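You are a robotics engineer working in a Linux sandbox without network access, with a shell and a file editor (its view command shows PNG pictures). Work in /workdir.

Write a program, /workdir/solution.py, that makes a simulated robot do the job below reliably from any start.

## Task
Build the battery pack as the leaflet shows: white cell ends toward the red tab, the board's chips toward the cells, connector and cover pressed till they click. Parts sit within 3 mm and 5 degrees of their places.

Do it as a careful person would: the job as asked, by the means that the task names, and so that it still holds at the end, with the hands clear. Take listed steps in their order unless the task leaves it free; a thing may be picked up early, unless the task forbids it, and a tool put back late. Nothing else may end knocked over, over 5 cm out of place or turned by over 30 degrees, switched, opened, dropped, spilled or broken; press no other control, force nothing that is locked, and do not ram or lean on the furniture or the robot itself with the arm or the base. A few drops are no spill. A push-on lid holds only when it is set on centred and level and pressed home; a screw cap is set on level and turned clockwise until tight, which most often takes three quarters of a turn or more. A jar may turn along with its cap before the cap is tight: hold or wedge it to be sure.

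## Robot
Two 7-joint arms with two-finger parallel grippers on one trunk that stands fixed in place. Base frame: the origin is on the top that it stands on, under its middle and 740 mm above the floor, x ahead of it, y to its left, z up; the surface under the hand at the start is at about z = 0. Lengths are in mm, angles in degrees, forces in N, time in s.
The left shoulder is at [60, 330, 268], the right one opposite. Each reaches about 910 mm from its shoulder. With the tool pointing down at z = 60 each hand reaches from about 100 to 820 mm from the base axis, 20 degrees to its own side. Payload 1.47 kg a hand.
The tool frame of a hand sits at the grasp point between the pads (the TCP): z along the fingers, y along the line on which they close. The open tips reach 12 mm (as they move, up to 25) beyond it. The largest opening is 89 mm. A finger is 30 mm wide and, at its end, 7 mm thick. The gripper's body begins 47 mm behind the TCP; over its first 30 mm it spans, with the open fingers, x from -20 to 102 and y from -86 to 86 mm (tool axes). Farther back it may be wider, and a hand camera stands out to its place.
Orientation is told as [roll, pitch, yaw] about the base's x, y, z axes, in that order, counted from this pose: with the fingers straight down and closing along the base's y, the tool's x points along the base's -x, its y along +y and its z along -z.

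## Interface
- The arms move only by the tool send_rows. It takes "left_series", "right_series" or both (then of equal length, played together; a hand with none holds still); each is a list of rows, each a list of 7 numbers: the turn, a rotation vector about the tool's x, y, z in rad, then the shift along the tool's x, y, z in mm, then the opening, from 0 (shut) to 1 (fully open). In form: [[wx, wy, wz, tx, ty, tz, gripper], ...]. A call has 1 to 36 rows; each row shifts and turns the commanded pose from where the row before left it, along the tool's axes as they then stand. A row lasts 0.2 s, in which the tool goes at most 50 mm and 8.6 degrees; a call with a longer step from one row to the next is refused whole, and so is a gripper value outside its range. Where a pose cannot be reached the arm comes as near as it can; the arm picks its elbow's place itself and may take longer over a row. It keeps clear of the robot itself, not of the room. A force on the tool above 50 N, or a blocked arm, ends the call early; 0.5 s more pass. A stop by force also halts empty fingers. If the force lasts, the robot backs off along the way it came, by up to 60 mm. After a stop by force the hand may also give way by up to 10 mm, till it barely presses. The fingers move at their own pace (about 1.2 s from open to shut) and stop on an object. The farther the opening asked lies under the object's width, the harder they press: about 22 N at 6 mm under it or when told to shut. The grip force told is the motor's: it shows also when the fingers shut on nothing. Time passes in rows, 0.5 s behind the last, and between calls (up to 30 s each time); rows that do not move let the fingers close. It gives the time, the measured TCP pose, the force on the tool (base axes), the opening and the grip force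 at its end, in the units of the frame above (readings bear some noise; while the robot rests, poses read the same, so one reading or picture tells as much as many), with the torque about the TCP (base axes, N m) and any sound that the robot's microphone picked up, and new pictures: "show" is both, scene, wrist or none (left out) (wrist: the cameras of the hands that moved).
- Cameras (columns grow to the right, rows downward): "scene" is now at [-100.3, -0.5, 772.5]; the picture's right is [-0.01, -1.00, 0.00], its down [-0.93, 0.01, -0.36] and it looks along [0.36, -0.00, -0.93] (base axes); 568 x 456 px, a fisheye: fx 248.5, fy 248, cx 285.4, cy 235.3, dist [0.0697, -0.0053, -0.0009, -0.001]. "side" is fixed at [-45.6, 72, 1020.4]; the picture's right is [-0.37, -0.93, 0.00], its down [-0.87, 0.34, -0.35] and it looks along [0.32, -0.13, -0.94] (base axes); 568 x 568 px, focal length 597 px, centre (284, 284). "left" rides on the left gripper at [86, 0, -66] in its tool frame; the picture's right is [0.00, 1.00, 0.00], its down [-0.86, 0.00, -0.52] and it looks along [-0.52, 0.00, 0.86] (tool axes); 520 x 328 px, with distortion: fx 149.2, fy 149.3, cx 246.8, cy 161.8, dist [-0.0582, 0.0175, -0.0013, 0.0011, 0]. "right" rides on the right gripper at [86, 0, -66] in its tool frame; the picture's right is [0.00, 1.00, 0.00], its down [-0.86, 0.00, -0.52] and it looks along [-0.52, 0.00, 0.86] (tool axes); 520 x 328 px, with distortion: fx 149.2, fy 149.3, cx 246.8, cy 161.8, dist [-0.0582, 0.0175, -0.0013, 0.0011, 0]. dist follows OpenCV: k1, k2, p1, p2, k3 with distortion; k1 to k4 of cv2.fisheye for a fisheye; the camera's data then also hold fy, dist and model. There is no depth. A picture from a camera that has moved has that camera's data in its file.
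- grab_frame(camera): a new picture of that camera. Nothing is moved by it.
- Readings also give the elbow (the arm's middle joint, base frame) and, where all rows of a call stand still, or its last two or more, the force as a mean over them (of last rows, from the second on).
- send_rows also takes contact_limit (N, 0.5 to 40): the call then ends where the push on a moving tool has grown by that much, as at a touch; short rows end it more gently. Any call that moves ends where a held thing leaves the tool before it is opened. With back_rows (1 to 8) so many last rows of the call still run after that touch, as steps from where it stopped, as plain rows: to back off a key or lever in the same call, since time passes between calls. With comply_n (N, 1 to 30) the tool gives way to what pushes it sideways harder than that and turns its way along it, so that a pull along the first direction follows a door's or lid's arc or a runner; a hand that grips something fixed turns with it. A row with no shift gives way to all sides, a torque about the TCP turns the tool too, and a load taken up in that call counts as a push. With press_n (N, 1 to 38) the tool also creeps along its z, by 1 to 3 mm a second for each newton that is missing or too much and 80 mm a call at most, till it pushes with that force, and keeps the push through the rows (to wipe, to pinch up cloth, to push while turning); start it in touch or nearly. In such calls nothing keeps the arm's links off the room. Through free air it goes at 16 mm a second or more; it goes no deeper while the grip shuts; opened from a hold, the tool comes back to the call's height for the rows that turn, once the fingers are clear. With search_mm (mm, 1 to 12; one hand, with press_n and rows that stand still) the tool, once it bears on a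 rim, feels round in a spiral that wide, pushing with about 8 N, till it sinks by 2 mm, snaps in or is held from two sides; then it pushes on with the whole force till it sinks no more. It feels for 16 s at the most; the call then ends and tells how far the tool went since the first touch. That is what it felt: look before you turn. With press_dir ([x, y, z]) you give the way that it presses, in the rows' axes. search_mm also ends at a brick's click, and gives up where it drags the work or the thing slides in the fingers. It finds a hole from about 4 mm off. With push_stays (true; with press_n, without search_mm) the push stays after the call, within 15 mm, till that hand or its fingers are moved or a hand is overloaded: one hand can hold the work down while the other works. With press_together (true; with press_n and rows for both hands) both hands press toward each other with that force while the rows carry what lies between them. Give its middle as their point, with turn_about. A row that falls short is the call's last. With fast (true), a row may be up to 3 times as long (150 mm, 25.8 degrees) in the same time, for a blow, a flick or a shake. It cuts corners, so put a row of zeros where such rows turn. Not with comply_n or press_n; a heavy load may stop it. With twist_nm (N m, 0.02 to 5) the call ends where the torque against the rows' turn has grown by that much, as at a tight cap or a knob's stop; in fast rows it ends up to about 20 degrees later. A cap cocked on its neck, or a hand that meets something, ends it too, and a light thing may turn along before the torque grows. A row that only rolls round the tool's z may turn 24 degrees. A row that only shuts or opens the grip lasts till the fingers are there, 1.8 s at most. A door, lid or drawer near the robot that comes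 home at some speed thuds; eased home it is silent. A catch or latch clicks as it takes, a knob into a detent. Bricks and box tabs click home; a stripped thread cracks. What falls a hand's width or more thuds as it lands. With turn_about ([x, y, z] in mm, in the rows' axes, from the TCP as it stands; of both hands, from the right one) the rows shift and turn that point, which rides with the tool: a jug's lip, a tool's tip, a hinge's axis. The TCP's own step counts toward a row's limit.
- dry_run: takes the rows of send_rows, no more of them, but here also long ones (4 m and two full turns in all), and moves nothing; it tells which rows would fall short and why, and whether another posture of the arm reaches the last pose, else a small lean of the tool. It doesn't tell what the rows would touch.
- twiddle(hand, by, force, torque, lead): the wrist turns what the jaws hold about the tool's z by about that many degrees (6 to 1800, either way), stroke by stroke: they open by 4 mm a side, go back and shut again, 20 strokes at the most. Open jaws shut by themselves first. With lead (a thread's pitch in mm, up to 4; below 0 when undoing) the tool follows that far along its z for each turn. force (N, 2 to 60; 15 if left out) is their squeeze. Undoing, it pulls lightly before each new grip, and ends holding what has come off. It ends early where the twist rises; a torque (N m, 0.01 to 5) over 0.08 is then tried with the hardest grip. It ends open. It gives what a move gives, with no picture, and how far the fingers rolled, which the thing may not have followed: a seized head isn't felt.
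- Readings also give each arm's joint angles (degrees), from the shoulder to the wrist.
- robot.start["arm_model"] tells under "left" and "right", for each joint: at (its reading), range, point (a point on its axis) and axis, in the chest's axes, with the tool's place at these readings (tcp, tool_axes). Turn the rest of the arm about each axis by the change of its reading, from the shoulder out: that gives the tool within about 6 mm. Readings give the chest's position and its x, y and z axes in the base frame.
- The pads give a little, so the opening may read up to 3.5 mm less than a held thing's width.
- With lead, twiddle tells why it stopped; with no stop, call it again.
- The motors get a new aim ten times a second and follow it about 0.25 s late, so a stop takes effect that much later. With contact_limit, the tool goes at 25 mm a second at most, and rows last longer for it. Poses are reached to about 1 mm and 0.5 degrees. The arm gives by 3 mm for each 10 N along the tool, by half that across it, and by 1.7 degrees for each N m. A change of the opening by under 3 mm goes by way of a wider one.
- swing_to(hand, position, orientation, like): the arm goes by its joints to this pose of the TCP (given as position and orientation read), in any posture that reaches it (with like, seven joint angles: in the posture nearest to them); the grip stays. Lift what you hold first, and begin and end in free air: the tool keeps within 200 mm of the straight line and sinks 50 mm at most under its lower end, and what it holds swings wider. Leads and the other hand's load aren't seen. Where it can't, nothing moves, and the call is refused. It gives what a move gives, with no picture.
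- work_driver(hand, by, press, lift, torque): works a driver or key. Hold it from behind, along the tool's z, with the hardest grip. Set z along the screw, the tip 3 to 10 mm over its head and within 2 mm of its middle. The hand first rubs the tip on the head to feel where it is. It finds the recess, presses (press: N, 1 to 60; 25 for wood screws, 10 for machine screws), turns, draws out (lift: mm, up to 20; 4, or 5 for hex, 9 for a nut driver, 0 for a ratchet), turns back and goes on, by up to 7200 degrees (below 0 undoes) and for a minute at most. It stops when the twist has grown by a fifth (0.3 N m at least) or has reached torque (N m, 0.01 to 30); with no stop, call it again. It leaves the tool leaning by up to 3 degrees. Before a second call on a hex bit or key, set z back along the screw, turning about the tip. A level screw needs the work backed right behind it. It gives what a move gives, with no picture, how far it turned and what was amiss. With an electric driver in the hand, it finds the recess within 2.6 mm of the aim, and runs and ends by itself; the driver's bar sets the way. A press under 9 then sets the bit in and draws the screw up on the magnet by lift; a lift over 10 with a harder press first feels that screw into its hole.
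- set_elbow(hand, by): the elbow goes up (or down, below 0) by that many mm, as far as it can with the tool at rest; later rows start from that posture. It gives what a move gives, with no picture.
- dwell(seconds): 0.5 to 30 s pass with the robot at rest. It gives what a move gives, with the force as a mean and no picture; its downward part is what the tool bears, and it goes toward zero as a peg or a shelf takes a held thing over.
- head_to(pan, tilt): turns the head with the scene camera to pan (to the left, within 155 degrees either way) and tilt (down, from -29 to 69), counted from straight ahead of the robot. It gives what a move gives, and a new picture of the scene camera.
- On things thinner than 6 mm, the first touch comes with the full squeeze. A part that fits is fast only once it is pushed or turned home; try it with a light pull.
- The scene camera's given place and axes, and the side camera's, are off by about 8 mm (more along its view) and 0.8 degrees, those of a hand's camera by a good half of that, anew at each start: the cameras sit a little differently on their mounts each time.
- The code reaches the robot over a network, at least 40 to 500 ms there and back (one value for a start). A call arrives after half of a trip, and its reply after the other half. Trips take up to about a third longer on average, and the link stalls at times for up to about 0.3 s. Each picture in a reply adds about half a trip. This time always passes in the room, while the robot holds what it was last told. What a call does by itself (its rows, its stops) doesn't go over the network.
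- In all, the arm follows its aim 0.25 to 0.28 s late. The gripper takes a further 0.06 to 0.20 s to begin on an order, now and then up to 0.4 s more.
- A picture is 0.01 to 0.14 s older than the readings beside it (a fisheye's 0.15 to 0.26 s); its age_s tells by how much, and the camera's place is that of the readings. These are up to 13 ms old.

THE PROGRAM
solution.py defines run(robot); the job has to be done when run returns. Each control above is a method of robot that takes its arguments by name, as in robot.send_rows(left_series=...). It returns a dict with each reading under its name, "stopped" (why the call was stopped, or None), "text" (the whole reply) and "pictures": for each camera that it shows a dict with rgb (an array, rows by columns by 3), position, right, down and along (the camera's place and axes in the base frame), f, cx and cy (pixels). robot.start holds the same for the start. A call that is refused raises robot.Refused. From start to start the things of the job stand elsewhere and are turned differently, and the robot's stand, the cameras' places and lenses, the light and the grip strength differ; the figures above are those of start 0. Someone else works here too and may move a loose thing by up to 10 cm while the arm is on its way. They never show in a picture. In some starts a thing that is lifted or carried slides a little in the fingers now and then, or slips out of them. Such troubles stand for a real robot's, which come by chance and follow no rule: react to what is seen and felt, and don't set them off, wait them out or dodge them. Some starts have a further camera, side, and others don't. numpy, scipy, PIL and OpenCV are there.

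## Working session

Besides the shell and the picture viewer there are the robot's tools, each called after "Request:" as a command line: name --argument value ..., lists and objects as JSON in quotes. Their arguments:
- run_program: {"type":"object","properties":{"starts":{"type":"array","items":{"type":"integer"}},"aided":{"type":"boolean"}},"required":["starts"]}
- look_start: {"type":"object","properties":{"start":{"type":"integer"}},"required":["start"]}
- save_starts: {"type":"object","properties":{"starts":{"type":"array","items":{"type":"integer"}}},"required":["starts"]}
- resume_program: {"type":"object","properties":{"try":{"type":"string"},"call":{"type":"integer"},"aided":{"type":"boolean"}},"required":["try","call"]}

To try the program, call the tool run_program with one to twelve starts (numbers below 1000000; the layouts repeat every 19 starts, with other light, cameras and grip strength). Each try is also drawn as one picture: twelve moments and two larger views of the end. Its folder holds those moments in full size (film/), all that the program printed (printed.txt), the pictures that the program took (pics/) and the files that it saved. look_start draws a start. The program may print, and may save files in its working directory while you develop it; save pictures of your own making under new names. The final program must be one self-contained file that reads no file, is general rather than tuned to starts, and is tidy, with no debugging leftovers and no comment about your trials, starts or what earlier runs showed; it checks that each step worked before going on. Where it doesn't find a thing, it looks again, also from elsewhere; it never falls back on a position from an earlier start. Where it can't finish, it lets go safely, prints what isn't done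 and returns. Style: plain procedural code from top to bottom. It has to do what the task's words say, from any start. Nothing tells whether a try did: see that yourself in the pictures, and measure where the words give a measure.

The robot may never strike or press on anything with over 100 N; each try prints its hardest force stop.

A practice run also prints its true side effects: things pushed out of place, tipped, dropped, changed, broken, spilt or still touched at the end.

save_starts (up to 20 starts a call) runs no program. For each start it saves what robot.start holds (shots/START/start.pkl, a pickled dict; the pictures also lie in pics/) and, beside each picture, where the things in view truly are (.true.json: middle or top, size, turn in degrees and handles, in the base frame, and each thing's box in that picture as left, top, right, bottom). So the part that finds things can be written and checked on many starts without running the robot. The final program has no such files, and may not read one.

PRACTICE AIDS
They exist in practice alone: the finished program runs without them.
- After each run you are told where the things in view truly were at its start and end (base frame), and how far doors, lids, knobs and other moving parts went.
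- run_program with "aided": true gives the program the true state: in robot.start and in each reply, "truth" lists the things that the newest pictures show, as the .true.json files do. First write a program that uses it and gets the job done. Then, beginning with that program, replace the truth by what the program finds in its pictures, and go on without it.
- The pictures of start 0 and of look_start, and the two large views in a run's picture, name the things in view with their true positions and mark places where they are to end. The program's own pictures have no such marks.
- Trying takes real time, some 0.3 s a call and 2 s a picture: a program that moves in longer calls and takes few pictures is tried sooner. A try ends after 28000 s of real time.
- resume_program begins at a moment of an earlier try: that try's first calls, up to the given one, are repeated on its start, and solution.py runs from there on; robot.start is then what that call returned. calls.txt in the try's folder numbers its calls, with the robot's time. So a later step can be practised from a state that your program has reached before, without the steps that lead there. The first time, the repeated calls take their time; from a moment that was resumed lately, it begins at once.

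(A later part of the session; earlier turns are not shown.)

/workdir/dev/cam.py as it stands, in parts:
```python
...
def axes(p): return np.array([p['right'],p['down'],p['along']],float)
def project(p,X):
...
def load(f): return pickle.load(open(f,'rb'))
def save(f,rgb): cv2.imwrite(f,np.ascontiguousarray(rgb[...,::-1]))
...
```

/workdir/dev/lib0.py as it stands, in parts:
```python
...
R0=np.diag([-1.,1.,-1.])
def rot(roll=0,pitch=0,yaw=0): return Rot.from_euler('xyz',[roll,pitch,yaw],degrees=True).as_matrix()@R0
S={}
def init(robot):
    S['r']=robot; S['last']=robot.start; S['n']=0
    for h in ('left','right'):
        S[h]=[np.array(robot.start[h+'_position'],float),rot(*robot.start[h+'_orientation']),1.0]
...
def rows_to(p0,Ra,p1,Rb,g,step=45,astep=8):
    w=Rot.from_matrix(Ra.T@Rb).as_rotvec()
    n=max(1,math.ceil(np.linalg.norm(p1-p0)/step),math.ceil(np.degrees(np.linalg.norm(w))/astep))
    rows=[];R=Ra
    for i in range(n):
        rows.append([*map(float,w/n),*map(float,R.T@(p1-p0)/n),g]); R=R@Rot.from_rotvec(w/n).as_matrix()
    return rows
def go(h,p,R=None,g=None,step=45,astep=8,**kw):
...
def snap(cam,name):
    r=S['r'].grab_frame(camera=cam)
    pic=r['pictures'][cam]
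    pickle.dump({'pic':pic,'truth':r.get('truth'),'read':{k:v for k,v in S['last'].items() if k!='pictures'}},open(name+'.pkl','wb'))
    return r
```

```bash
cd /workdir/dev; cat > ba0.py <<'E'
from cam import *
from lib0 import rot, Rot
from scipy.optimize import least_squares
from scipy.ndimage import map_coordinates
import itertools
np.set_printoptions(linewidth=200,precision=2,suppress=True)
def calib(p,c):
    q=dict(p); A=axes(p)
    u,_,vt=np.linalg.svd(A); A=u@vt
    q['position']=p['position']+A.T@c[:3]
    A=Rot.from_rotvec(np.radians(c[3:6])).as_matrix()@A
    q['right'],q['down'],q['along']=A
    q['f']=p['f']+c[6]; q['fy']=p['fy']+c[6]; q['cx']=p['cx']+c[7]; q['cy']=p['cy']+c[8]
    d=np.array(p['dist'],float); d[0]+=c[9]/100; q['dist']=d
    return q
def frompose(d,h='right'):
    p=dict(d['pic']); r=d['read']; R=rot(*r[h+'_orientation']); t=np.array(r[h+'_position'])
    s,c=0.5177,0.8556
    p['position']=t+R@[86.5,0,-66.6]; p['right']=R@[0,1,0]; p['down']=R@[-c,0,-s]; p['along']=R@[-s,0,c]; return p
def Rz(a): return Rot.from_euler('z',a,degrees=True).as_matrix()
def outline(lo,hi,eye,step=2,top_only=False):
    """unit-box coords of silhouette points, tangent, outward dir"""
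    U=[];T=[];O=[]
    lo=np.array(lo,float);hi=np.array(hi,float)
    for a in range(3):
        b,c=[i for i in range(3) if i!=a]
        for sb,sc in itertools.product((0,1),(0,1)):
            fb=eye[b]>hi[b] if sb else eye[b]<lo[b]
            fc=eye[c]>hi[c] if sc else eye[c]<lo[c]
            if top_only:
                if not(c==2 and sc==1): continue
            elif fb==fc: continue
            n=int((hi[a]-lo[a]-3)/step)
            if n<1: continue
            u=np.zeros((n,3)); u[:,a]=(1.5+(np.arange(n)+.5)*(hi[a]-lo[a]-3)/n)/(hi[a]-lo[a]); u[:,b]=sb;u[:,c]=sc
            t=np.zeros((n,3)); t[:,a]=1
            o=np.zeros((n,3)); 
            if top_only: o[:,b]=2*sb-1
            elif fb: o[:,b]=2*sb-1
            else: o[:,c]=2*sc-1
            U.append(u);T.append(t);O.append(o)
    return np.vstack(U),np.vstack(T),np.vstack(O)
def hits(eye,P,lo,hi):
    d=P-eye; d=np.where(abs(d)<1e-9,1e-9,d)
    a=(np.array(lo)-eye)/d; b=(np.array(hi)-eye)/d
    return np.minimum(a,b).max(1)<np.maximum(a,b).min(1)
def search(img,uv,n,reach,sign):
    s=np.arange(-reach-2,reach+2.01,0.25)
    X=uv[:,None]+s[None,:,None]*n[:,None]
    pr=map_coordinates(img,[X[...,1],X[...,0]],order=3,mode='nearest')
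    g=sign*(pr[:,6:]-pr[:,:-6]); s=s[3:-3]
    k=np.argmax(g[:,1:-1],1)+1; i=np.arange(len(uv))
    a,b,c=g[i,k-1],g[i,k],g[i,k+1]
    off=s[k]+0.25*np.clip(0.5*(a-c)/np.minimum(a-2*b+c,-1e-6),-1,1)
    return off,b
def fingermask(uv):
    return (uv[:,1]>178)&((abs(uv[:,0]-254)>45)|(uv[:,1]>260))
def solve(pics,boxes,geo0,pose0,free_c,free_g,chan,sign,top_only=False,c0=None,reaches=(12,6,3,2,2),bottom=False,draw=None,minc=15,use=None):
    c=np.zeros(11) if c0 is None else np.array(c0,float); geo=np.array(geo0,float); pose=np.array(pose0,float)
    for it,reach in enumerate(reaches):
        obs=[]
        for p in pics:
            q=calib(p,c); R=Rz(pose[2]); t=np.array([pose[0],pose[1],0]); eye=R.T@(q['position']-t)
            img=chan(p['rgb'].astype(float)); B=boxes(geo); o=[]
            for bi,(lo,hi) in enumerate(B):
                if use is not None and bi not in use: continue
                U,T,O=outline(lo,hi,eye,top_only=top_only); P=np.array(lo)+U*(np.array(hi)-lo)
                ok=np.ones(len(P),bool)
                for bj,(l2,h2) in enumerate(B):
                    if bj!=bi: ok&=~hits(eye,P,np.array(l2)-2,np.array(h2)+[2,2,1])
                if not bottom: ok&=U[:,2]>0
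                uv=project(q,P@R.T+t); tt=project(q,(P+T*.1)@R.T+t)-uv; n=np.c_[tt[:,1],-tt[:,0]]; n/=np.linalg.norm(n,axis=1)[:,None]+1e-12
                n*=np.sign(np.sum(n*(project(q,(P+O*.1)@R.T+t)-uv),1))[:,None]
                cc=(P@R.T+t-q['position'])@axes(q).T
                ok&=(uv[:,0]>5)&(uv[:,0]<515)&(uv[:,1]>4)&~fingermask(uv)&(cc[:,2]>0.45*np.linalg.norm(cc,axis=1))
                U,uv,n=U[ok],uv[ok],n[ok]
                if not len(U): continue
                off,s=search(img,uv,n,reach,sign); ok=s>minc
                o.append((bi,U[ok],(uv+n*off[:,None])[ok],n[ok]))
            obs.append(o)
        fg=free_g if it>=2 else []; fc=free_c if it>=2 else [i for i in free_c if i<3]
        def unpack(x):
            c2=c.copy();g2=geo.copy(); c2[fc]=x[3:3+len(fc)]; g2[fg]=x[3+len(fc):]; return x[:3],c2,g2
        def res(x,split=False):
            ps,c2,g2=unpack(x); B=boxes(g2); R=Rz(ps[2]); t=np.array([ps[0],ps[1],0]); out=[]
            for p,o in zip(pics,obs):
                q=calib(p,c2)
                out.append(np.concatenate([[]]+[np.sum((project(q,(np.array(B[bi][0])+U*(np.array(B[bi][1])-B[bi][0]))@R.T+t)-uv)*n,1)+c2[10] for bi,U,uv,n in o]))
            return out if split else np.concatenate(out)
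        r=least_squares(res,np.r_[pose,c[fc],geo[fg]],loss='cauchy',f_scale=max(0.25,reach/8))
        pose,c,geo=unpack(r.x); rs=res(r.x,True)
    print('pose',pose,'c',c,'geo',geo); print('  mad',np.array([np.median(abs(v)) for v in rs]),'all %.3f'%np.median(abs(np.concatenate(rs))),len(np.concatenate(rs)))
    if draw:
        ims=[]
        for p,o,r in zip(pics,obs,rs):
            im=cv2.resize(np.ascontiguousarray(p['rgb']),None,fx=1.6,fy=1.6)
            if o:
              uv=np.vstack([a[2] for a in o]); n=np.vstack([a[3] for a in o])
              for a,b,e in zip(uv,n,r): cv2.line(im,tuple(((a+.5)*1.6).astype(int)),tuple(((a+.5-b*e*20)*1.6).astype(int)),(255,255,0) if e<0 else (255,0,0),1)
            ims.append(im[:400])
        if len(ims)%2: ims.append(ims[0]*0)
        save(draw,np.vstack([np.hstack(ims[k:k+2]) for k in range(0,len(ims),2)]))
    return pose,c,geo
def shell(g):
    L,W,H,u0,u1,v1,h=g
    return [([-L/2,-W/2,0],[L/2,W/2,H]),([u0,W/2,0],[u1,v1,h]),([L/2,-16,0],[L/2+18,16,2])]
if __name__=='__main__':
    D=[load(f'../runs/003_start9/S{k}.pkl') for k in range(9)]
    g0=[234,51,12,45,88,48,8]
    for name,pics in (('cam',[d['pic'] for d in D]),('tcp',[frompose(d) for d in D])):
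        print(name)
        a=solve(pics,shell,g0,[325,43,-90.5],[0,1,2,3,4,5],[0,1,3,4,5,6],lambda i:i[...,2],1,use=[0,1],draw='../tmp/a.png' if name=='cam' else None)
        a=solve(pics,shell,a[2],a[0],[0,1,2,3,4,5,10],[0,1,3,4,5,6],lambda i:i[...,2],1,c0=a[1],reaches=(2,2,2,2),use=[0,1])
        a=solve(pics,shell,a[2],a[0],list(range(11)),[0,1,3,4,5,6],lambda i:i[...,2],1,c0=a[1],reaches=(2,2,2,2),use=[0,1])
E
time python3 ba0.py 2>&1 | grep -v Warn
```

```text
cam
pose [324.27  42.91 -90.39] c [-5.66  0.93  0.68  0.78 -0.03  0.43  0.    0.    0.    0.    0.  ] geo [235.54  52.03  12.    39.09  82.14  47.07   7.19]
  mad [0.15 0.17 0.14 0.15 0.19 0.3  0.26 0.21 0.31] all 0.197 1602
pose [324.26  42.92 -90.4 ] c [-5.69  0.65  0.64  0.95 -0.03  0.42  0.    0.    0.    0.    0.39] geo [234.95  51.53  12.    39.28  81.85  46.82   7.15]
  mad [0.16 0.17 0.15 0.16 0.18 0.3  0.25 0.22 0.38] all 0.203 1636
pose [324.33  42.84 -90.4 ] c [-6.11  0.93  1.7   0.28 -0.    0.42 -0.53 -0.71 -1.19 -0.19 -0.43] geo [235.88  52.53  12.    38.79  82.25  47.24   7.24]
  mad [0.16 0.14 0.14 0.15 0.15 0.2  0.19 0.17 0.22] all 0.163 1589
tcp
pose [324.46  42.56 -90.29] c [-5.58  1.19 -0.01  0.76 -0.06  0.52  0.    0.    0.    0.    0.  ] geo [236.39  52.55  12.    38.96  81.93  47.12   8.14]
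  mad [0.19 0.21 0.19 0.13 0.28 0.22 0.24 0.18 0.68] all 0.216 1624
pose [324.46  42.55 -90.29] c [-5.58  1.19 -0.    0.76 -0.06  0.52  0.    0.    0.    0.    0.  ] geo [236.38  52.54  12.    38.95  81.94  47.16   8.06]
  mad [0.19 0.21 0.2  0.14 0.27 0.22 0.23 0.18 0.68] all 0.216 1616
pose [324.5   42.51 -90.31] c [-5.83  1.35 -0.    0.63  0.01  0.52  0.8  -0.56  0.09 -0.23 -0.61] geo [236.9   53.18  12.    38.6   82.23  47.56   7.93]
  mad [0.21 0.18 0.14 0.13 0.18 0.18 0.21 0.17 0.61] all 0.193 1607
real	0m32.808s
user	0m47.898s
sys	0m0.412s
```

View /workdir/tmp/a.png

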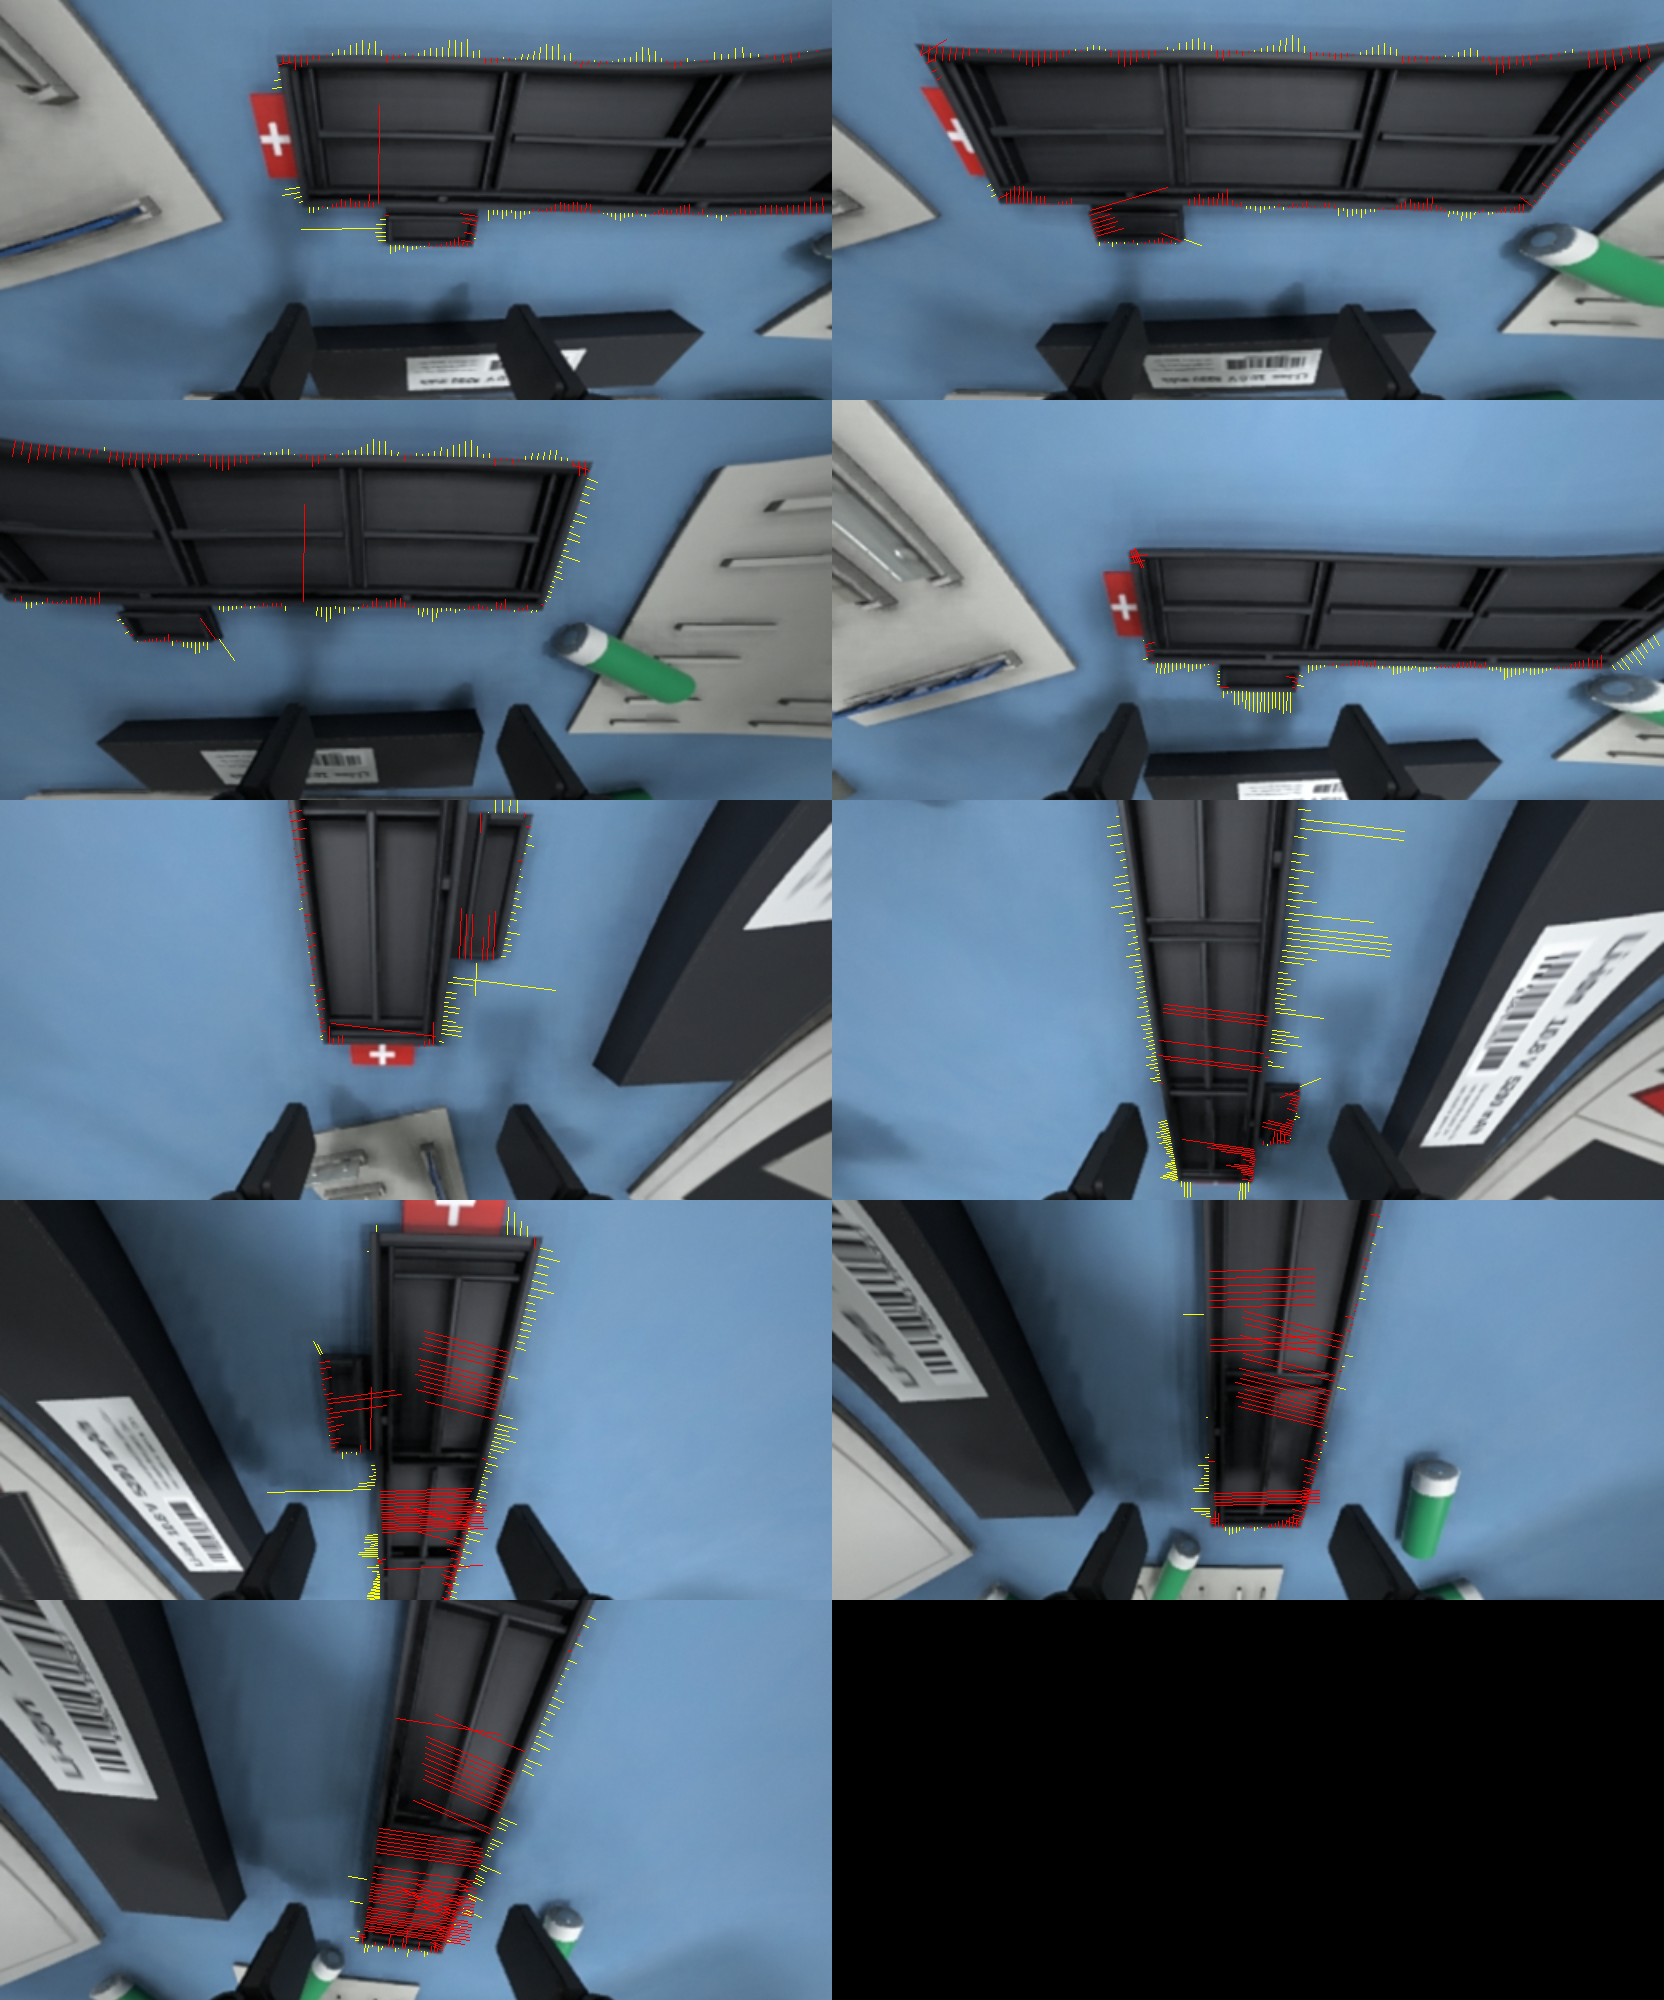

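```bash
cd /workdir/dev; cat >> lib0.py <<'E'
def rod(a,t):
    x,y,z=a; K=np.array([[0,-z,y],[z,0,-x],[-y,x,0]]); return np.eye(3)+math.sin(t)*K+(1-math.cos(t))*K@K
def fk(m,q):
    R=np.eye(3); t=np.array([0,0,268.]); P=[];A=[]
    for p,a,q0,qi in zip(np.array(m['point']),np.array(m['axis']),m['at'],q):
        P.append(R@p+t); A.append(R@a)
        E=rod(a/np.linalg.norm(a),math.radians(qi-q0)); t=t+R@(p-E@p); R=R@E
    return R@m['tcp']+t, R@np.array(m['tool_axes']).T, np.array(P), np.array(A)
def ik(m,p,R,q3=0):
    s=np.sign(m['axis'][0][2]); sh=m['point'][0]
    az=math.degrees(math.atan2(p[1]-sh[1],p[0]-sh[0])); yaw=math.degrees(math.atan2(-R[1,0],-R[0,0]))
    q=np.array([s*az,0,q3,135,0,45,(s*(az-yaw))%360-180.])
    for i in range(40):
        t,Q,P,A=fk(m,q); e=np.r_[p-t,200*Rot.from_matrix(R@Q.T).as_rotvec()]
        if np.linalg.norm(e)<0.3: break
        J=np.vstack([np.cross(A,t-P).T,200*A.T]); J[:,2]=0
        d=np.degrees(J.T@np.linalg.solve(J@J.T+100*np.eye(6),e)); q+=d*min(1,25/abs(d).max())
    q[6]=(q[6]+180)%360-180
    return q,np.linalg.norm(e)
def rpy(R): return [float(v) for v in Rot.from_matrix(R@R0).as_euler('xyz',degrees=True)]
def swing(h,p,R,q3=0):
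    q,e=ik(S['r'].start['arm_model'][h],np.array(p,float),R,q3); t0=S['last']['t']; q0=np.array(S['last'][h+'_joint angles'])
    try: r=S['r'].swing_to(hand=h,position=[float(v) for v in p],orientation=rpy(R),like=[float(v) for v in q])
    except S['r'].Refused as ex: print('REFUSED',h,p,np.round(q),ex); return None
    S['last']=r; S[h][:2]=[np.array(p,float),R]; a,Q=pose(h)
    print('swing',h,np.round(p,1),'err',np.round(a-p,1),np.round(np.degrees(Rot.from_matrix(Q@R.T).as_rotvec()),1),'dt %.1f'%(r['t']-t0),'dq %.0f'%abs(q-q0).max(),np.round(q),'got',np.round(r[h+'_joint angles']-q,1),r['stopped'])
    return r
def shot(h,name,n=1):
    r=S['r'].send_rows(**{h+'_series':[[0,0,0,0,0,0,S[h][2]]]*n},show='wrist'); S['last']=r
    pickle.dump({'pic':r['pictures'][h],'truth':r.get('truth'),'read':{k:v for k,v in r.items() if k!='pictures'}},open(name+'.pkl','wb'))
    return r
E
python3 - <<'E'
from lib0 import *
from cam import load
np.set_printoptions(linewidth=200,precision=0,suppress=True)
for i in range(19):
    d=load(f'../shots/{i}/start.pkl')
    print(i,np.array(d['left_joint angles']),np.array(d['left_elbow']),np.array(d['right_joint angles']),np.array(d['right_elbow']))
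d=load(f'../shots/9/start.pkl')
for h in ('left','right'):
    m=d['arm_model'][h]; print(fk(m,m['at'])[:2]); print(fk(m,[0,0,0,90,0,90,0])[2:])
    for p in ([330,30,40],[330,-200,40],[230,-330,40],[330,300,40]):
        for yaw in (0,90,180): print(h,p,yaw,ik(m,np.array(p),rot(0,0,yaw)))
E
```

```text
0 [  26.    5.   11.   93.   -1.   82. -142.] [121. 285. 557.] [-74. -21.  49. 125.  17.  71. 146.] [  76. -249.  552.]
1 [  30.   10.   11.   94.   -2.   75. -138.] [143. 272. 547.] [-56. -34.  30. 127.  16.  83. 148.] [  14. -210.  536.]
2 [   4.    4.   23.  109.   -2.   67. -152.] [126. 304. 557.] [  77.  -39.  -46.  127.  -27.   83. -138.] [  61. -487.  518.]
3 [  35.  -28.  -16.  127.   -8.   81. -158.] [-10. 396. 552.] [  48.  -18.  -11.  117.   -3.   80. -142.] [  40. -369.  565.]
4 [  52.  -34.  -19.  128.  -10.   85. -142.] [ -1. 439. 538.] [  42.   -8.  -13.  118.   -2.   70. -150.] [  79. -331.  566.]
5 [  38.  -21.  -16.  124.   -6.   77. -156.] [ 25. 377. 557.] [  62.  -32.  -25.  125.  -13.   85. -138.] [  25. -442.  540.]
6 [  29.   -3.    3.  112.    0.   71. -148.] [ 91. 312. 564.] [  80.  -26.  -67.  122.  -25.   71. -156.] [  87. -447.  539.]
7 [  62.  -30.  -24.  123.  -12.   84. -138.] [ 29. 431. 546.] [  84.  -18.  -53.  126.  -15.   66. -142.] [  96. -392.  558.]
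8 [  40.  -13.   -2.  115.   -0.   78. -142.] [ 49. 339. 563.] [  69.  -30.  -57.  122.  -25.   77. -158.] [  57. -460.  534.]
9 [  36.  -27.  -17.  129.   -8.   77. -158.] [ -3. 394. 553.] [  58.  -22.  -20.  125.   -8.   76. -139.] [  39. -393.  558.]
10 [  49.  -17.  -11.  122.   -3.   75. -141.] [ 48. 363. 563.] [  62.  -36.  -48.  124.  -26.   84. -157.] [  23. -477.  525.]
11 [  16.    3.   13.  102.   -1.   76. -151.] [121. 301. 558.] [  74.  -44.  -41.  123.  -27.   93. -139.] [  44. -507.  508.]
12 [  37.  -22.  -17.  131.   -6.   70. -156.] [ 19. 380. 562.] [  83.  -23.  -50.  119.  -18.   77. -140.] [  86. -415.  551.]
13 [-75. -16.  56. 125.  15.  65. 154.] [ 88. 263. 558.] [  38.  -12.    1.  115.    0.   76. -141.] [  53. -334.  566.]
14 [  53.  -31.  -19.  127.  -10.   83. -142.] [  8. 428. 545.] [  28.   -5.    2.  116.    0.   69. -150.] [  84. -315.  566.]
15 [  22.    4.   14.  109.   -1.   66. -143.] [122. 288. 553.] [  71.  -49.  -40.  129.  -29.   92. -139.] [  28. -526.  494.]
16 [  38.  -21.  -16.  128.   -6.   73. -156.] [ 21. 377. 557.] [  61.  -25.  -23.  121.   -9.   82. -139.] [  38. -411.  554.]
17 [  80.  -49.  -47.  131.  -33.   88. -134.] [ 62. 531. 491.] [   5.   12.   28.   98.   -6.   71. -145.] [ 166. -294.  544.]
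18 [  31.    9.   10.   91.   -2.   80. -139.] [139. 271. 549.] [-57. -33.  20. 126.  11.  86. 139.] [   9. -220.  540.]
(array([395., 242., 304.]), array([[-1., -0.,  0.],
       [-0.,  1., -0.],
       [ 0., -0., -1.]]))
(array([[ 60., 330., 268.],
       [ 60., 330., 268.],
       [ 60., 330., 561.],
       [112., 330., 561.],
       [455., 330., 639.],
       [455., 330., 639.],
       [531., 330., 542.]]), array([[ 0.,  0., -1.],
       [ 0.,  1.,  0.],
       [ 0.,  0., -1.],
       [ 0.,  1.,  0.],
       [-1.,  0., -0.],
       [ 0.,  1.,  0.],
       [ 0., -0.,  1.]]))
left [330, 30, 40] 0 (array([  48.,    8.,    0.,  143.,    0.,   29., -132.]), np.float64(0.0011655973688386753))
left [330, 30, 40] 90 (array([ 48.,   8.,   0., 143.,   0.,  29., -42.]), np.float64(0.0011654848425868343))
left [330, 30, 40] 180 (array([ 48.,   9.,   0., 143.,   0.,  29.,  48.]), np.float64(0.0011633056587391935))
left [330, -200, 40] 0 (array([  63.,   37.,    0.,   97.,    0.,   46., -117.]), np.float64(0.1043711520701313))
left [330, -200, 40] 90 (array([ 63.,  37.,   0.,  97.,   0.,  46., -27.]), np.float64(0.10454798152593887))
left [330, -200, 40] 180 (array([63., 37.,  0., 97.,  0., 46., 63.]), np.float64(0.10509382821402798))
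left [230, -330, 40] 0 (array([  76.,   55.,    0.,   65.,    0.,   60., -104.]), np.float64(0.011861145955564865))
left [230, -330, 40] 90 (array([ 76.,  55.,   0.,  65.,   0.,  60., -14.]), np.float64(0.011924102895419059))
left [230, -330, 40] 180 (array([76., 55.,  0., 65.,  0., 60., 76.]), np.float64(0.012031574731330406))
left [330, 300, 40] 0 (array([   6.,  -14.,    0.,  169.,    0.,   25., -174.]), np.float64(0.010628753905845004))
left [330, 300, 40] 90 (array([  6., -14.,   0., 169.,   0.,  25., -84.]), np.float64(0.010624207447016502))
left [330, 300, 40] 180 (array([  6., -14.,   0., 169.,   0.,  25.,   6.]), np.float64(0.010630438813731864))
(array([ 372., -124.,  300.]), array([[-1., -0., -0.],
       [-0.,  1.,  0.],
       [ 0.,  0., -1.]]))
(array([[  60., -330.,  268.],
       [  60., -330.,  268.],
       [  60., -330.,  561.],
       [ 113., -330.,  561.],
       [ 455., -330.,  639.],
       [ 455., -330.,  639.],
       [ 531., -330.,  542.]]), array([[ 0.,  0.,  1.],
       [-0.,  1.,  0.],
       [-0., -0.,  1.],
       [-0.,  1.,  0.],
       [ 1.,  0.,  0.],
       [-0.,  1.,  0.],
       [ 0.,  0., -1.]]))
right [330, 30, 40] 0 (array([  53.,   15.,    0.,  133.,   -0.,   32., -127.]), np.float64(0.1065567018409898))
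right [330, 30, 40] 90 (array([ 53.,  15.,   0., 133.,  -0.,  32., 143.]), np.float64(0.10654964108089925))
right [330, 30, 40] 180 (array([ 53.,  15.,   0., 133.,  -0.,  32.,  53.]), np.float64(0.10649463230645383))
right [330, -200, 40] 0 (array([  26.,   -8.,    0.,  164.,   -0.,   25., -154.]), np.float64(0.005234414036191122))
right [330, -200, 40] 90 (array([ 26.,  -8.,   0., 164.,  -0.,  25., 116.]), np.float64(0.005249202653352919))
right [330, -200, 40] 180 (array([ 26.,  -8.,   0., 164.,  -0.,  25.,  26.]), np.float64(0.0052705698790615095))
right [230, -330, 40] 0 (array([   0.,  -48.,    0.,  189.,   -0.,   39., -180.]), np.float64(0.09076992143695876))
right [230, -330, 40] 90 (array([  0., -48.,   0., 189.,  -0.,  39.,  90.]), np.float64(0.09158961929629644))
right [230, -330, 40] 180 (array([ -0., -48.,   0., 189.,  -0.,  39.,   0.]), np.float64(0.09206219745463406))
right [330, 300, 40] 0 (array([  67.,   56.,    0.,   63.,   -0.,   61., -113.]), np.float64(0.01691389811278561))
right [330, 300, 40] 90 (array([ 67.,  56.,   0.,  63.,  -0.,  61., 157.]), np.float64(0.01692789617610776))
right [330, 300, 40] 180 (array([67., 56.,  0., 63., -0., 61., 67.]), np.float64(0.016807477794720048))
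```

```bash
cd /workdir/dev; cat > ex1.py <<'E'
import re
def Rz(a): return Rot.from_euler('z',a,degrees=True).as_matrix()
def run(robot):
    init(robot)
    swing('left',[330,450,300],rot(0,0,150))
    swing('right',[330,-200,250],rot(0,0,-90))
    C=np.array([324.3,42.9,0]); U=Rz(-90.4)
    k=0
    for yaw,off,z in ((-90,0,110),(-90,50,45),(-135,0,60),(-180,0,50),(-180,0,110),(-225,0,60),(-270,-40,60),(-45,0,60),(0,0,50)):
        R=rot(0,0,yaw); p=C+U@[off,0,z]-R@[50,0,0]
        swing('right',p,R); shot('right',f'A{k}'); shot('right',f'B{k}',3); k+=1
    # near views along the shell
    swing('right',[324,40,100],rot(0,0,-90))
    R=Rz(-90.4)@rot(0,-25,0)
    k=0
    for u in (-125,-52,20,40,92):
        cam=C+U@[u,0,0]; p=cam-R@[86,0,-66]; p[2]=31
        if k==0: go('right',p+[0,0,40],R)
        go('right',p,R); shot('right',f'N{k}',2); k+=1
    go('right',p+[0,0,60],R)
    R=Rz(-0.4)@rot(0,-20,0); k=0
    for u,v in ((60,-15),(60,20),(-36,-15)):
        cam=C+U@[u,v,0]; p=cam-R@[86,0,-66]; p[2]=42
        if k==0: swing('right',p+[0,0,60],R)
        go('right',p,R); shot('right',f'M{k}',2); k+=1
    go('right',p+[0,0,60],R)
    swing('right',[250,-60,120],rot(0,0,-90))
    shot('right','T0'); snap('side','T1')
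    def probe(h,p,R,g):
        t=robot.dry_run(**{h+'_series':rows_to(*S[h][:2],np.array(p,float),R,g,1000,1000)})['text']
        print(h,p,g,t[:300])
    for yaw in (-180,-135,-90,-45,0):
        swing('right',[250,-30,35],rot(0,0,yaw))
        for g in (0.3,1):
            print('yaw',yaw); probe('right',[0,0,35],rot(0,0,yaw),g)
    go('right',[250,-30,150])
E
cat lib0.py ex1.py > ../solution.py
```

```text
(no output)
```

Request:
run_program --starts '[9]'

```text
start 9: the program ran to its end; ended at 101 s after 69 calls; force stops 0; side effects: none; picture: runs/006_start9/film.png
truly, at the start (base frame, mm): battery shell middle [336.0, 34.0, 6.0], turned -90.0 degrees; battery cell middle [378.0, 210.0, 13.0], turned -112.0 degrees; battery cell middle [227.0, 151.0, 9.0], turned -74.0 degrees; battery cell middle [310.0, 470.0, 9.0], turned -59.0 degrees; battery cell middle [176.0, 251.0, 9.0], turned -147.0 degrees; battery cell middle [258.0, 378.0, 9.0], turned 101.0 degrees; battery cell middle [526.0, 277.0, 9.0], turned -71.0 degrees; contact plate middle [288.0, -169.0, 13.0], turned -73.0 degrees; contact plate middle [300.0, -207.0, 13.0], turned -73.0 degrees; contact plate middle [312.0, -245.0, 13.0], turned -73.0 degrees; contact plate middle [323.0, -284.0, 13.0], turned -73.0 degrees; protection board middle [368.0, -207.0, 13.0], turned -73.0 degrees; connector block middle [479.0, -363.0, 8.0], turned 159.0 degrees; battery cover middle [457.0, 29.0, 10.0], turned -86.0 degrees; ribbed cell holder middle [370.0, 302.0, 4.0], turned -90.0 degrees; slotted plate holder middle [330.0, -219.0, 5.0], turned -73.0 degrees
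truly, at the end (base frame, mm): battery shell middle [336.0, 34.0, 6.0], turned -90.0 degrees; battery cell middle [378.0, 210.0, 13.0], turned -112.0 degrees; battery cell middle [227.0, 151.0, 9.0], turned -74.0 degrees; battery cell middle [310.0, 470.0, 9.0], turned -59.0 degrees; battery cell middle [176.0, 251.0, 9.0], turned -147.0 degrees; battery cell middle [258.0, 378.0, 9.0], turned 101.0 degrees; battery cell middle [526.0, 277.0, 9.0], turned -71.0 degrees; contact plate middle [288.0, -169.0, 13.0], turned -73.0 degrees; contact plate middle [300.0, -207.0, 13.0], turned -73.0 degrees; contact plate middle [312.0, -245.0, 13.0], turned -73.0 degrees; contact plate middle [323.0, -284.0, 13.0], turned -73.0 degrees; protection board middle [368.0, -207.0, 13.0], turned -73.0 degrees; connector block middle [479.0, -363.0, 8.0], turned 159.0 degrees; battery cover middle [457.0, 29.0, 10.0], turned -86.0 degrees; slotted plate holder middle [330.0, -219.0, 5.0], turned -73.0 degrees; ribbed cell holder middle [370.0, 302.0, 4.0], turned -90.0 degrees
uld fall short: row 1 (row 1: the arm would meet the robot's body; short by 71.0 mm and 0.0 degrees; no clear posture reaches the last pose from here)
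swing right [250 -30  35] err [0.1 0.5 0.1] [-0.1 -0.   0. ] dt 2.6 dq 45 [ 58.   2.   0. 153.  -0.  25.  13.] got [-8.2  0.2  8.2 -0.2 -1.   0.3  0.8] None
yaw -135
right [0, 0, 35] 0.3 right hand would fall short: row 1 (row 1: the arm would meet the robot's body; short by 101.0 mm and 0.0 degrees; no clear posture reaches the last pose from here)
yaw -135
right [0, 0, 35] 1 right hand would fall short: row 1 (row 1: the arm would meet the robot's body; short by 101.0 mm and 0.0 degrees; no clear posture reaches the last pose from here)
swing right [250 -30  35] err [0.1 0.4 0. ] [-0.1 -0.1  0. ] dt 2.5 dq 46 [ 58.   2.   0. 153.  -0.  25. -32.] got [-10.4   0.1  10.4  -0.1  -1.4   0.1   1. ] None
yaw -90
right [0, 0, 35] 0.3 right hand would fall short: row 1 (row 1: the arm would meet the robot's body; short by 115.0 mm and 0.0 degrees; no clear posture reaches the last pose from here)
yaw -90
right [0, 0, 35] 1 right hand would fall short: row 1 (row 1: the arm would meet the robot's body; short by 115.0 mm and 0.0 degrees; no clear posture reaches the last pose from here)
swing right [250 -30  35] err [ 0.1 -0.3  0. ] [ 0.1 -0.1 -0.1] dt 2.6 dq 46 [ 58.   2.   0. 153.  -0.  25. -77.] got [-12.7  -0.   12.5   0.2  -1.3  -0.2   1. ] None
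yaw -45
right [0, 0, 35] 0.3 right hand would fall short: row 1 (row 1: the arm would meet the robot's body; short by 88.0 mm and 0.0 degrees; no clear posture reaches the last pose from here)
yaw -45
right [0, 0, 35] 1 right hand would fall short: row 1 (row 1: the arm would meet the robot's body; short by 88.0 mm and 0.0 degrees; no clear posture reaches the last pose from here)
swing right [250 -30  35] err [-0.2  0.1 -0.1] [0.2 0.  0. ] dt 2.6 dq 46 [  58.    2.    0.  153.   -0.   25. -122.] got [-14.9   0.1  14.7   0.2  -1.1  -0.3   0.7] None
yaw 0
right [0, 0, 35] 0.3 right hand would fall short: row 1 (row 1: the arm would meet the robot's body; short by 123.0 mm and 0.0 degrees; no clear posture reaches the last pose from here)
yaw 0
right [0, 0, 35] 1 right hand would fall short: row 1 (row 1: the arm would meet the robot's body; short by 123.0 mm and 0.0 degrees; no clear posture reaches the last pose from here)
right -> [250. -30. 150.] err [-1.5 -0.5  0.3] [ 0.  -0.2  0. ] F [-0.3, -0.5, 0.1] w 88.9 None t 100.5 [43.5, -16.7, 14.3, 147.3, 5.2, 48.9, -126.3]
```

```bash
cd /workdir; cut -c1-400 runs/006_start9/printed.txt
```

```text
swing left [330 450 300] err [-0.1 -0.2  0.4] [-0.1 -0.1 -0.2] dt 2.9 dq 104 [-24. -36.   0. 137.   0.  79. -54.] got [-0.8 -0.1  0.5  0.1  0.4 -0.1 -0.6] None
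swing right [ 330 -200  250] err [-0.4  0.  -0.4] [ 0.2 -0.1 -0.3] dt 2.5 dq 75 [ 26. -35.   0. 145.  -0.  70. -64.] got [ 0.5 -0.2 -0.4  0.2 -0.1 -0.2  0.5] None
swing right [324.3  -7.1 110. ] err [-0.3 -0.2 -0.5] [-0.1 -0.   0.1] dt 1.9 dq 36 [ 51.   1.   0. 138.  -0.  42. -39.] got [-4.3  0.1  4.3  0.  -0.1  0.1 -0. ] None
swing right [324.  -57.1  45. ] err [ 0.3 -0.3 -0.5] [0.  0.  0.1] dt 1.4 dq 14 [ 46.   4.   0. 148.  -0.  28. -44.] got [-2.5  0.1  2.4 -0.1 -0.3 -0.1  0. ] None
swing right [288.9   7.5  60. ] err [-0.3  0.1  0.1] [-0.1 -0.1  0.1] dt 2.3 dq 55 [ 56.   6.   0. 142.  -0.  32.  11.] got [-4.7 -0.   4.7 -0.1 -1.1  0.1  0.8] None
swing right [274.3  42.9  50. ] err [-0.2 -0.2 -0.2] [-0.3  0.1  0. ] dt 2.2 dq 49 [ 60.  11.   0. 137.  -0.  32.  60.] got [-2.9  0.2  2.8 -0.3 -1.   0.5  0.8] None
swing right [274.3  42.9 110. ] err [-0.4 -0.4 -0.4] [ 0.1 -0.1  0.1] dt 1.4 dq 10 [ 60.   3.   0. 135.  -0.  42.  60.] got [-3.4 -0.1  3.5  0.3 -0.3 -0.2  0.1] None
swing right [288.9  78.3  60. ] err [0.6 0.7 0.3] [-0.3  0.1 -0. ] dt 2.1 dq 46 [ 61.  15.   0. 129.  -0.  36. 106.] got [-0.7  0.3  0.7 -0.6 -0.4  0.6  0.3] None
swing right [324.6 132.9  60. ] err [ 0.  -0.2  0. ] [-0.3 -0.  -0. ] dt 2.0 dq 44 [ 60.  25.   0. 113.  -0.  42. 150.] got [ 0.8  0.  -0.8 -0.3  0.3  0.5 -0.2] None
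swing right [359.7   7.5  60. ] err [0.3 0.6 0. ] [ 0.1  0.1 -0.1] dt 5.8 dq 236 [ 48.  13.   0. 132.  -0.  35. -87.] got [-4.4  0.1  4.3 -0.1 -1.5 -0.1  1.1] None
swing right [374.3  42.9  50. ] err [ 0.1  0.1 -0.1] [ 0.1 -0.1  0.1] dt 2.3 dq 45 [  50.   19.    0.  124.   -0.   36. -130.] got [-2.8 -0.1  2.8  0.2 -1.6 -0.3  1. ] None
swing right [324  40 100] err [ 0.1 -0.2  0.6] [-0.1  0.1 -0.2] dt 3.0 dq 93 [ 54.   8.   0. 130.  -0.  42. -36.] got [ 0.3  0.  -0.3 -0.1  0.1  0.2  0.1] None
right -> [324.4  62.1  71. ] err [ 0.2  0.1 -0.4] [ 0.2 -0.1 -0.1] F [-0.3, 0.1, -0.2] w 88.9 None t 55.1 [61.8, 28.9, -0.6, 103.7, -12.0, 69.9, -21.9]
right -> [324.4  62.1  31. ] err [-0.6 -0.9  0.2] [ 0.2 -0.1  0. ] F [-0.1, -0.8, 1.1] w 88.9 None t 56.3 [61.5, 32.9, -0.4, 104.7, -12.6, 65.1, -20.9]
right -> [323.9 -10.9  31. ] err [0.1 0.  0.2] [ 0.3 -0.1  0. ] F [1.0, 0.3, 0.1] w 88.9 None t 59.0 [58.2, 23.4, -1.6, 120.6, -14.9, 57.9, -22.6]
right -> [323.4 -82.9  31. ] err [-0.9 -0.8  0.4] [ 0.3 -0.1  0. ] F [0.6, -0.5, -0.1] w 88.9 None t 61.6 [54.7, 14.8, -3.6, 134.3, -18.2, 52.1, -24.7]
right -> [ 323.3 -102.9   31. ] err [ 0.1 -0.9  0.1] [ 0.2 -0.1  0. ] F [0.2, -0.7, 1.0] w 88.9 None t 64.2 [53.6, 12.7, -4.5, 137.5, -19.4, 50.7, -25.5]
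right -> [ 322.9 -154.9   31. ] err [-0.3 -0.7 -0.6] [ 0.3 -0.1  0. ] F [-0.4, -0.1, 0.7] w 88.9 None t 66.9 [50.4, 7.3, -7.0, 145.6, -23.1, 47.1, -27.4]
right -> [ 322.9 -154.9   91. ] err [-0.  -0.7  0. ] [ 0.4 -0.2  0.1] F [-0.7, 0.5, -0.3] w 88.9 None t 69.5 [50.3, -2.7, -5.9, 144.3, -20.9, 57.9, -31.0]
swing right [412.3 -17.7 102. ] err [ 0.   0.4 -0.2] [-0.1  0.2  0.1] dt 2.5 dq 76 [  44.    5.    0.  138.  -33.   26. -107.] got [ 3.1  0.2 -3.1 -0.2  1.   0.1 -0.8] None
right -> [412.3 -17.7  42. ] err [-0.8  0.  -0.3] [ 0.   0.1 -0.1] F [0.2, 0.6, 0.3] w 88.9 None t 73.3 [48.3, 14.6, -6.0, 137.9, -43.3, 17.6, -96.4]
right -> [447.3 -18.   42. ] err [ 0.   0.2 -1.3] [-0.1  0.3 -0. ] F [0.0, 0.7, -0.2] w 88.9 None t 75.7 [44.3, 18.2, -4.8, 133.0, -39.7, 17.6, -102.8]
right -> [412.9  78.3  42. ] err [-1.1 -0.2 -0.8] [-0.1  0.2 -0.2] F [-0.5, 0.6, 0.0] w 88.9 None t 78.5 [51.8, 24.5, 0.1, 121.7, -37.4, 26.4, -94.8]
right -> [412.9  78.3 102. ] err [-0.  -0.4 -0.9] [ 0.   0.2 -0.1] F [0.1, 0.2, -0.6] w 88.9 None t 81.3 [49.2, 16.8, 3.8, 121.7, -31.7, 33.4, -101.3]
swing right [250 -60 120] err [-0.4 -0.5 -0.1] [0.2 0.  0.1] dt 2.3 dq 66 [ 55. -17.   0. 154.  -0.  43. -35.] got [-1.5 -0.2  1.4  0.2  0.8 -0.1 -0.9] None
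swing right [250 -30  35] err [0.3 0.5 0.2] [-0.1  0.1  0.2] dt 3.4 dq 94 [ 58.   2.   0. 153.  -0.  25.  58.] got [-6.1  0.2  6.  -0.3 -0.5  0.4  0.1] None
yaw -180
right [0, 0, 35] 0.3 right hand would fall short: row 1 (row 1: the arm would meet the robot's body; short by 71.0 mm and 0.0 degrees; no clear posture reaches the last pose from here)
yaw -180
right [0, 0, 35] 1 right hand would fall short: row 1 (row 1: the arm would meet the robot's body; short by 71.0 mm and 0.0 degrees; no clear posture reaches the last pose from here)
swing right [250 -30  35] err [0.1 0.5 0.1] [-0.1 -0.   0. ] dt 2.6 dq 45 [ 58.   2.   0. 153.  -0.  25.  13.] got [-8.2  0.2  8.2 -0.2 -1.   0.3  0.8] None
yaw -135
right [0, 0, 35] 0.3 right hand would fall short: row 1 (row 1: the arm would meet the robot's body; short by 101.0 mm and 0.0 degrees; no clear posture reaches the last pose from here)
yaw -135
right [0, 0, 35] 1 right hand would fall short: row 1 (row 1: the arm would meet the robot's body; short by 101.0 mm and 0.0 degrees; no clear posture reaches the last pose from here)
swing right [250 -30  35] err [0.1 0.4 0. ] [-0.1 -0.1  0. ] dt 2.5 dq 46 [ 58.   2.   0. 153.  -0.  25. -32.] got [-10.4   0.1  10.4  -0.1  -1.4   0.1   1. ] None
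yaw -90
right [0, 0, 35] 0.3 right hand would fall short: row 1 (row 1: the arm would meet the robot's body; short by 115.0 mm and 0.0 degrees; no clear posture reaches the last pose from here)
yaw -90
right [0, 0, 35] 1 right hand would fall short: row 1 (row 1: the arm would meet the robot's body; short by 115.0 mm and 0.0 degrees; no clear posture reaches the last pose from here)
swing right [250 -30  35] err [ 0.1 -0.3  0. ] [ 0.1 -0.1 -0.1] dt 2.6 dq 46 [ 58.   2.   0. 153.  -0.  25. -77.] got [-12.7  -0.   12.5   0.2  -1.3  -0.2   1. ] None
yaw -45
right [0, 0, 35] 0.3 right hand would fall short: row 1 (row 1: the arm would meet the robot's body; short by 88.0 mm and 0.0 degrees; no clear posture reaches the last pose from here)
yaw -45
right [0, 0, 35] 1 right hand would fall short: row 1 (row 1: the arm would meet the robot's body; short by 88.0 mm and 0.0 degrees; no clear posture reaches the last pose from here)
swing right [250 -30  35] err [-0.2  0.1 -0.1] [0.2 0.  0. ] dt 2.6 dq 46 [  58.    2.    0.  153.   -0.   25. -122.] got [-14.9   0.1  14.7   0.2  -1.1  -0.3   0.7] None
yaw 0
right [0, 0, 35] 0.3 right hand would fall short: row 1 (row 1: the arm would meet the robot's body; short by 123.0 mm and 0.0 degrees; no clear posture reaches the last pose from here)
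yaw 0
right [0, 0, 35] 1 right hand would fall short: row 1 (row 1: the arm would meet the robot's body; short by 123.0 mm and 0.0 degrees; no clear posture reaches the last pose from here)
right -> [250. -30. 150.] err [-1.5 -0.5  0.3] [ 0.  -0.2  0. ] F [-0.3, -0.5, 0.1] w 88.9 None t 100.5 [43.5, -16.7, 14.3, 147.3, 5.2, 48.9, -126.3]
```

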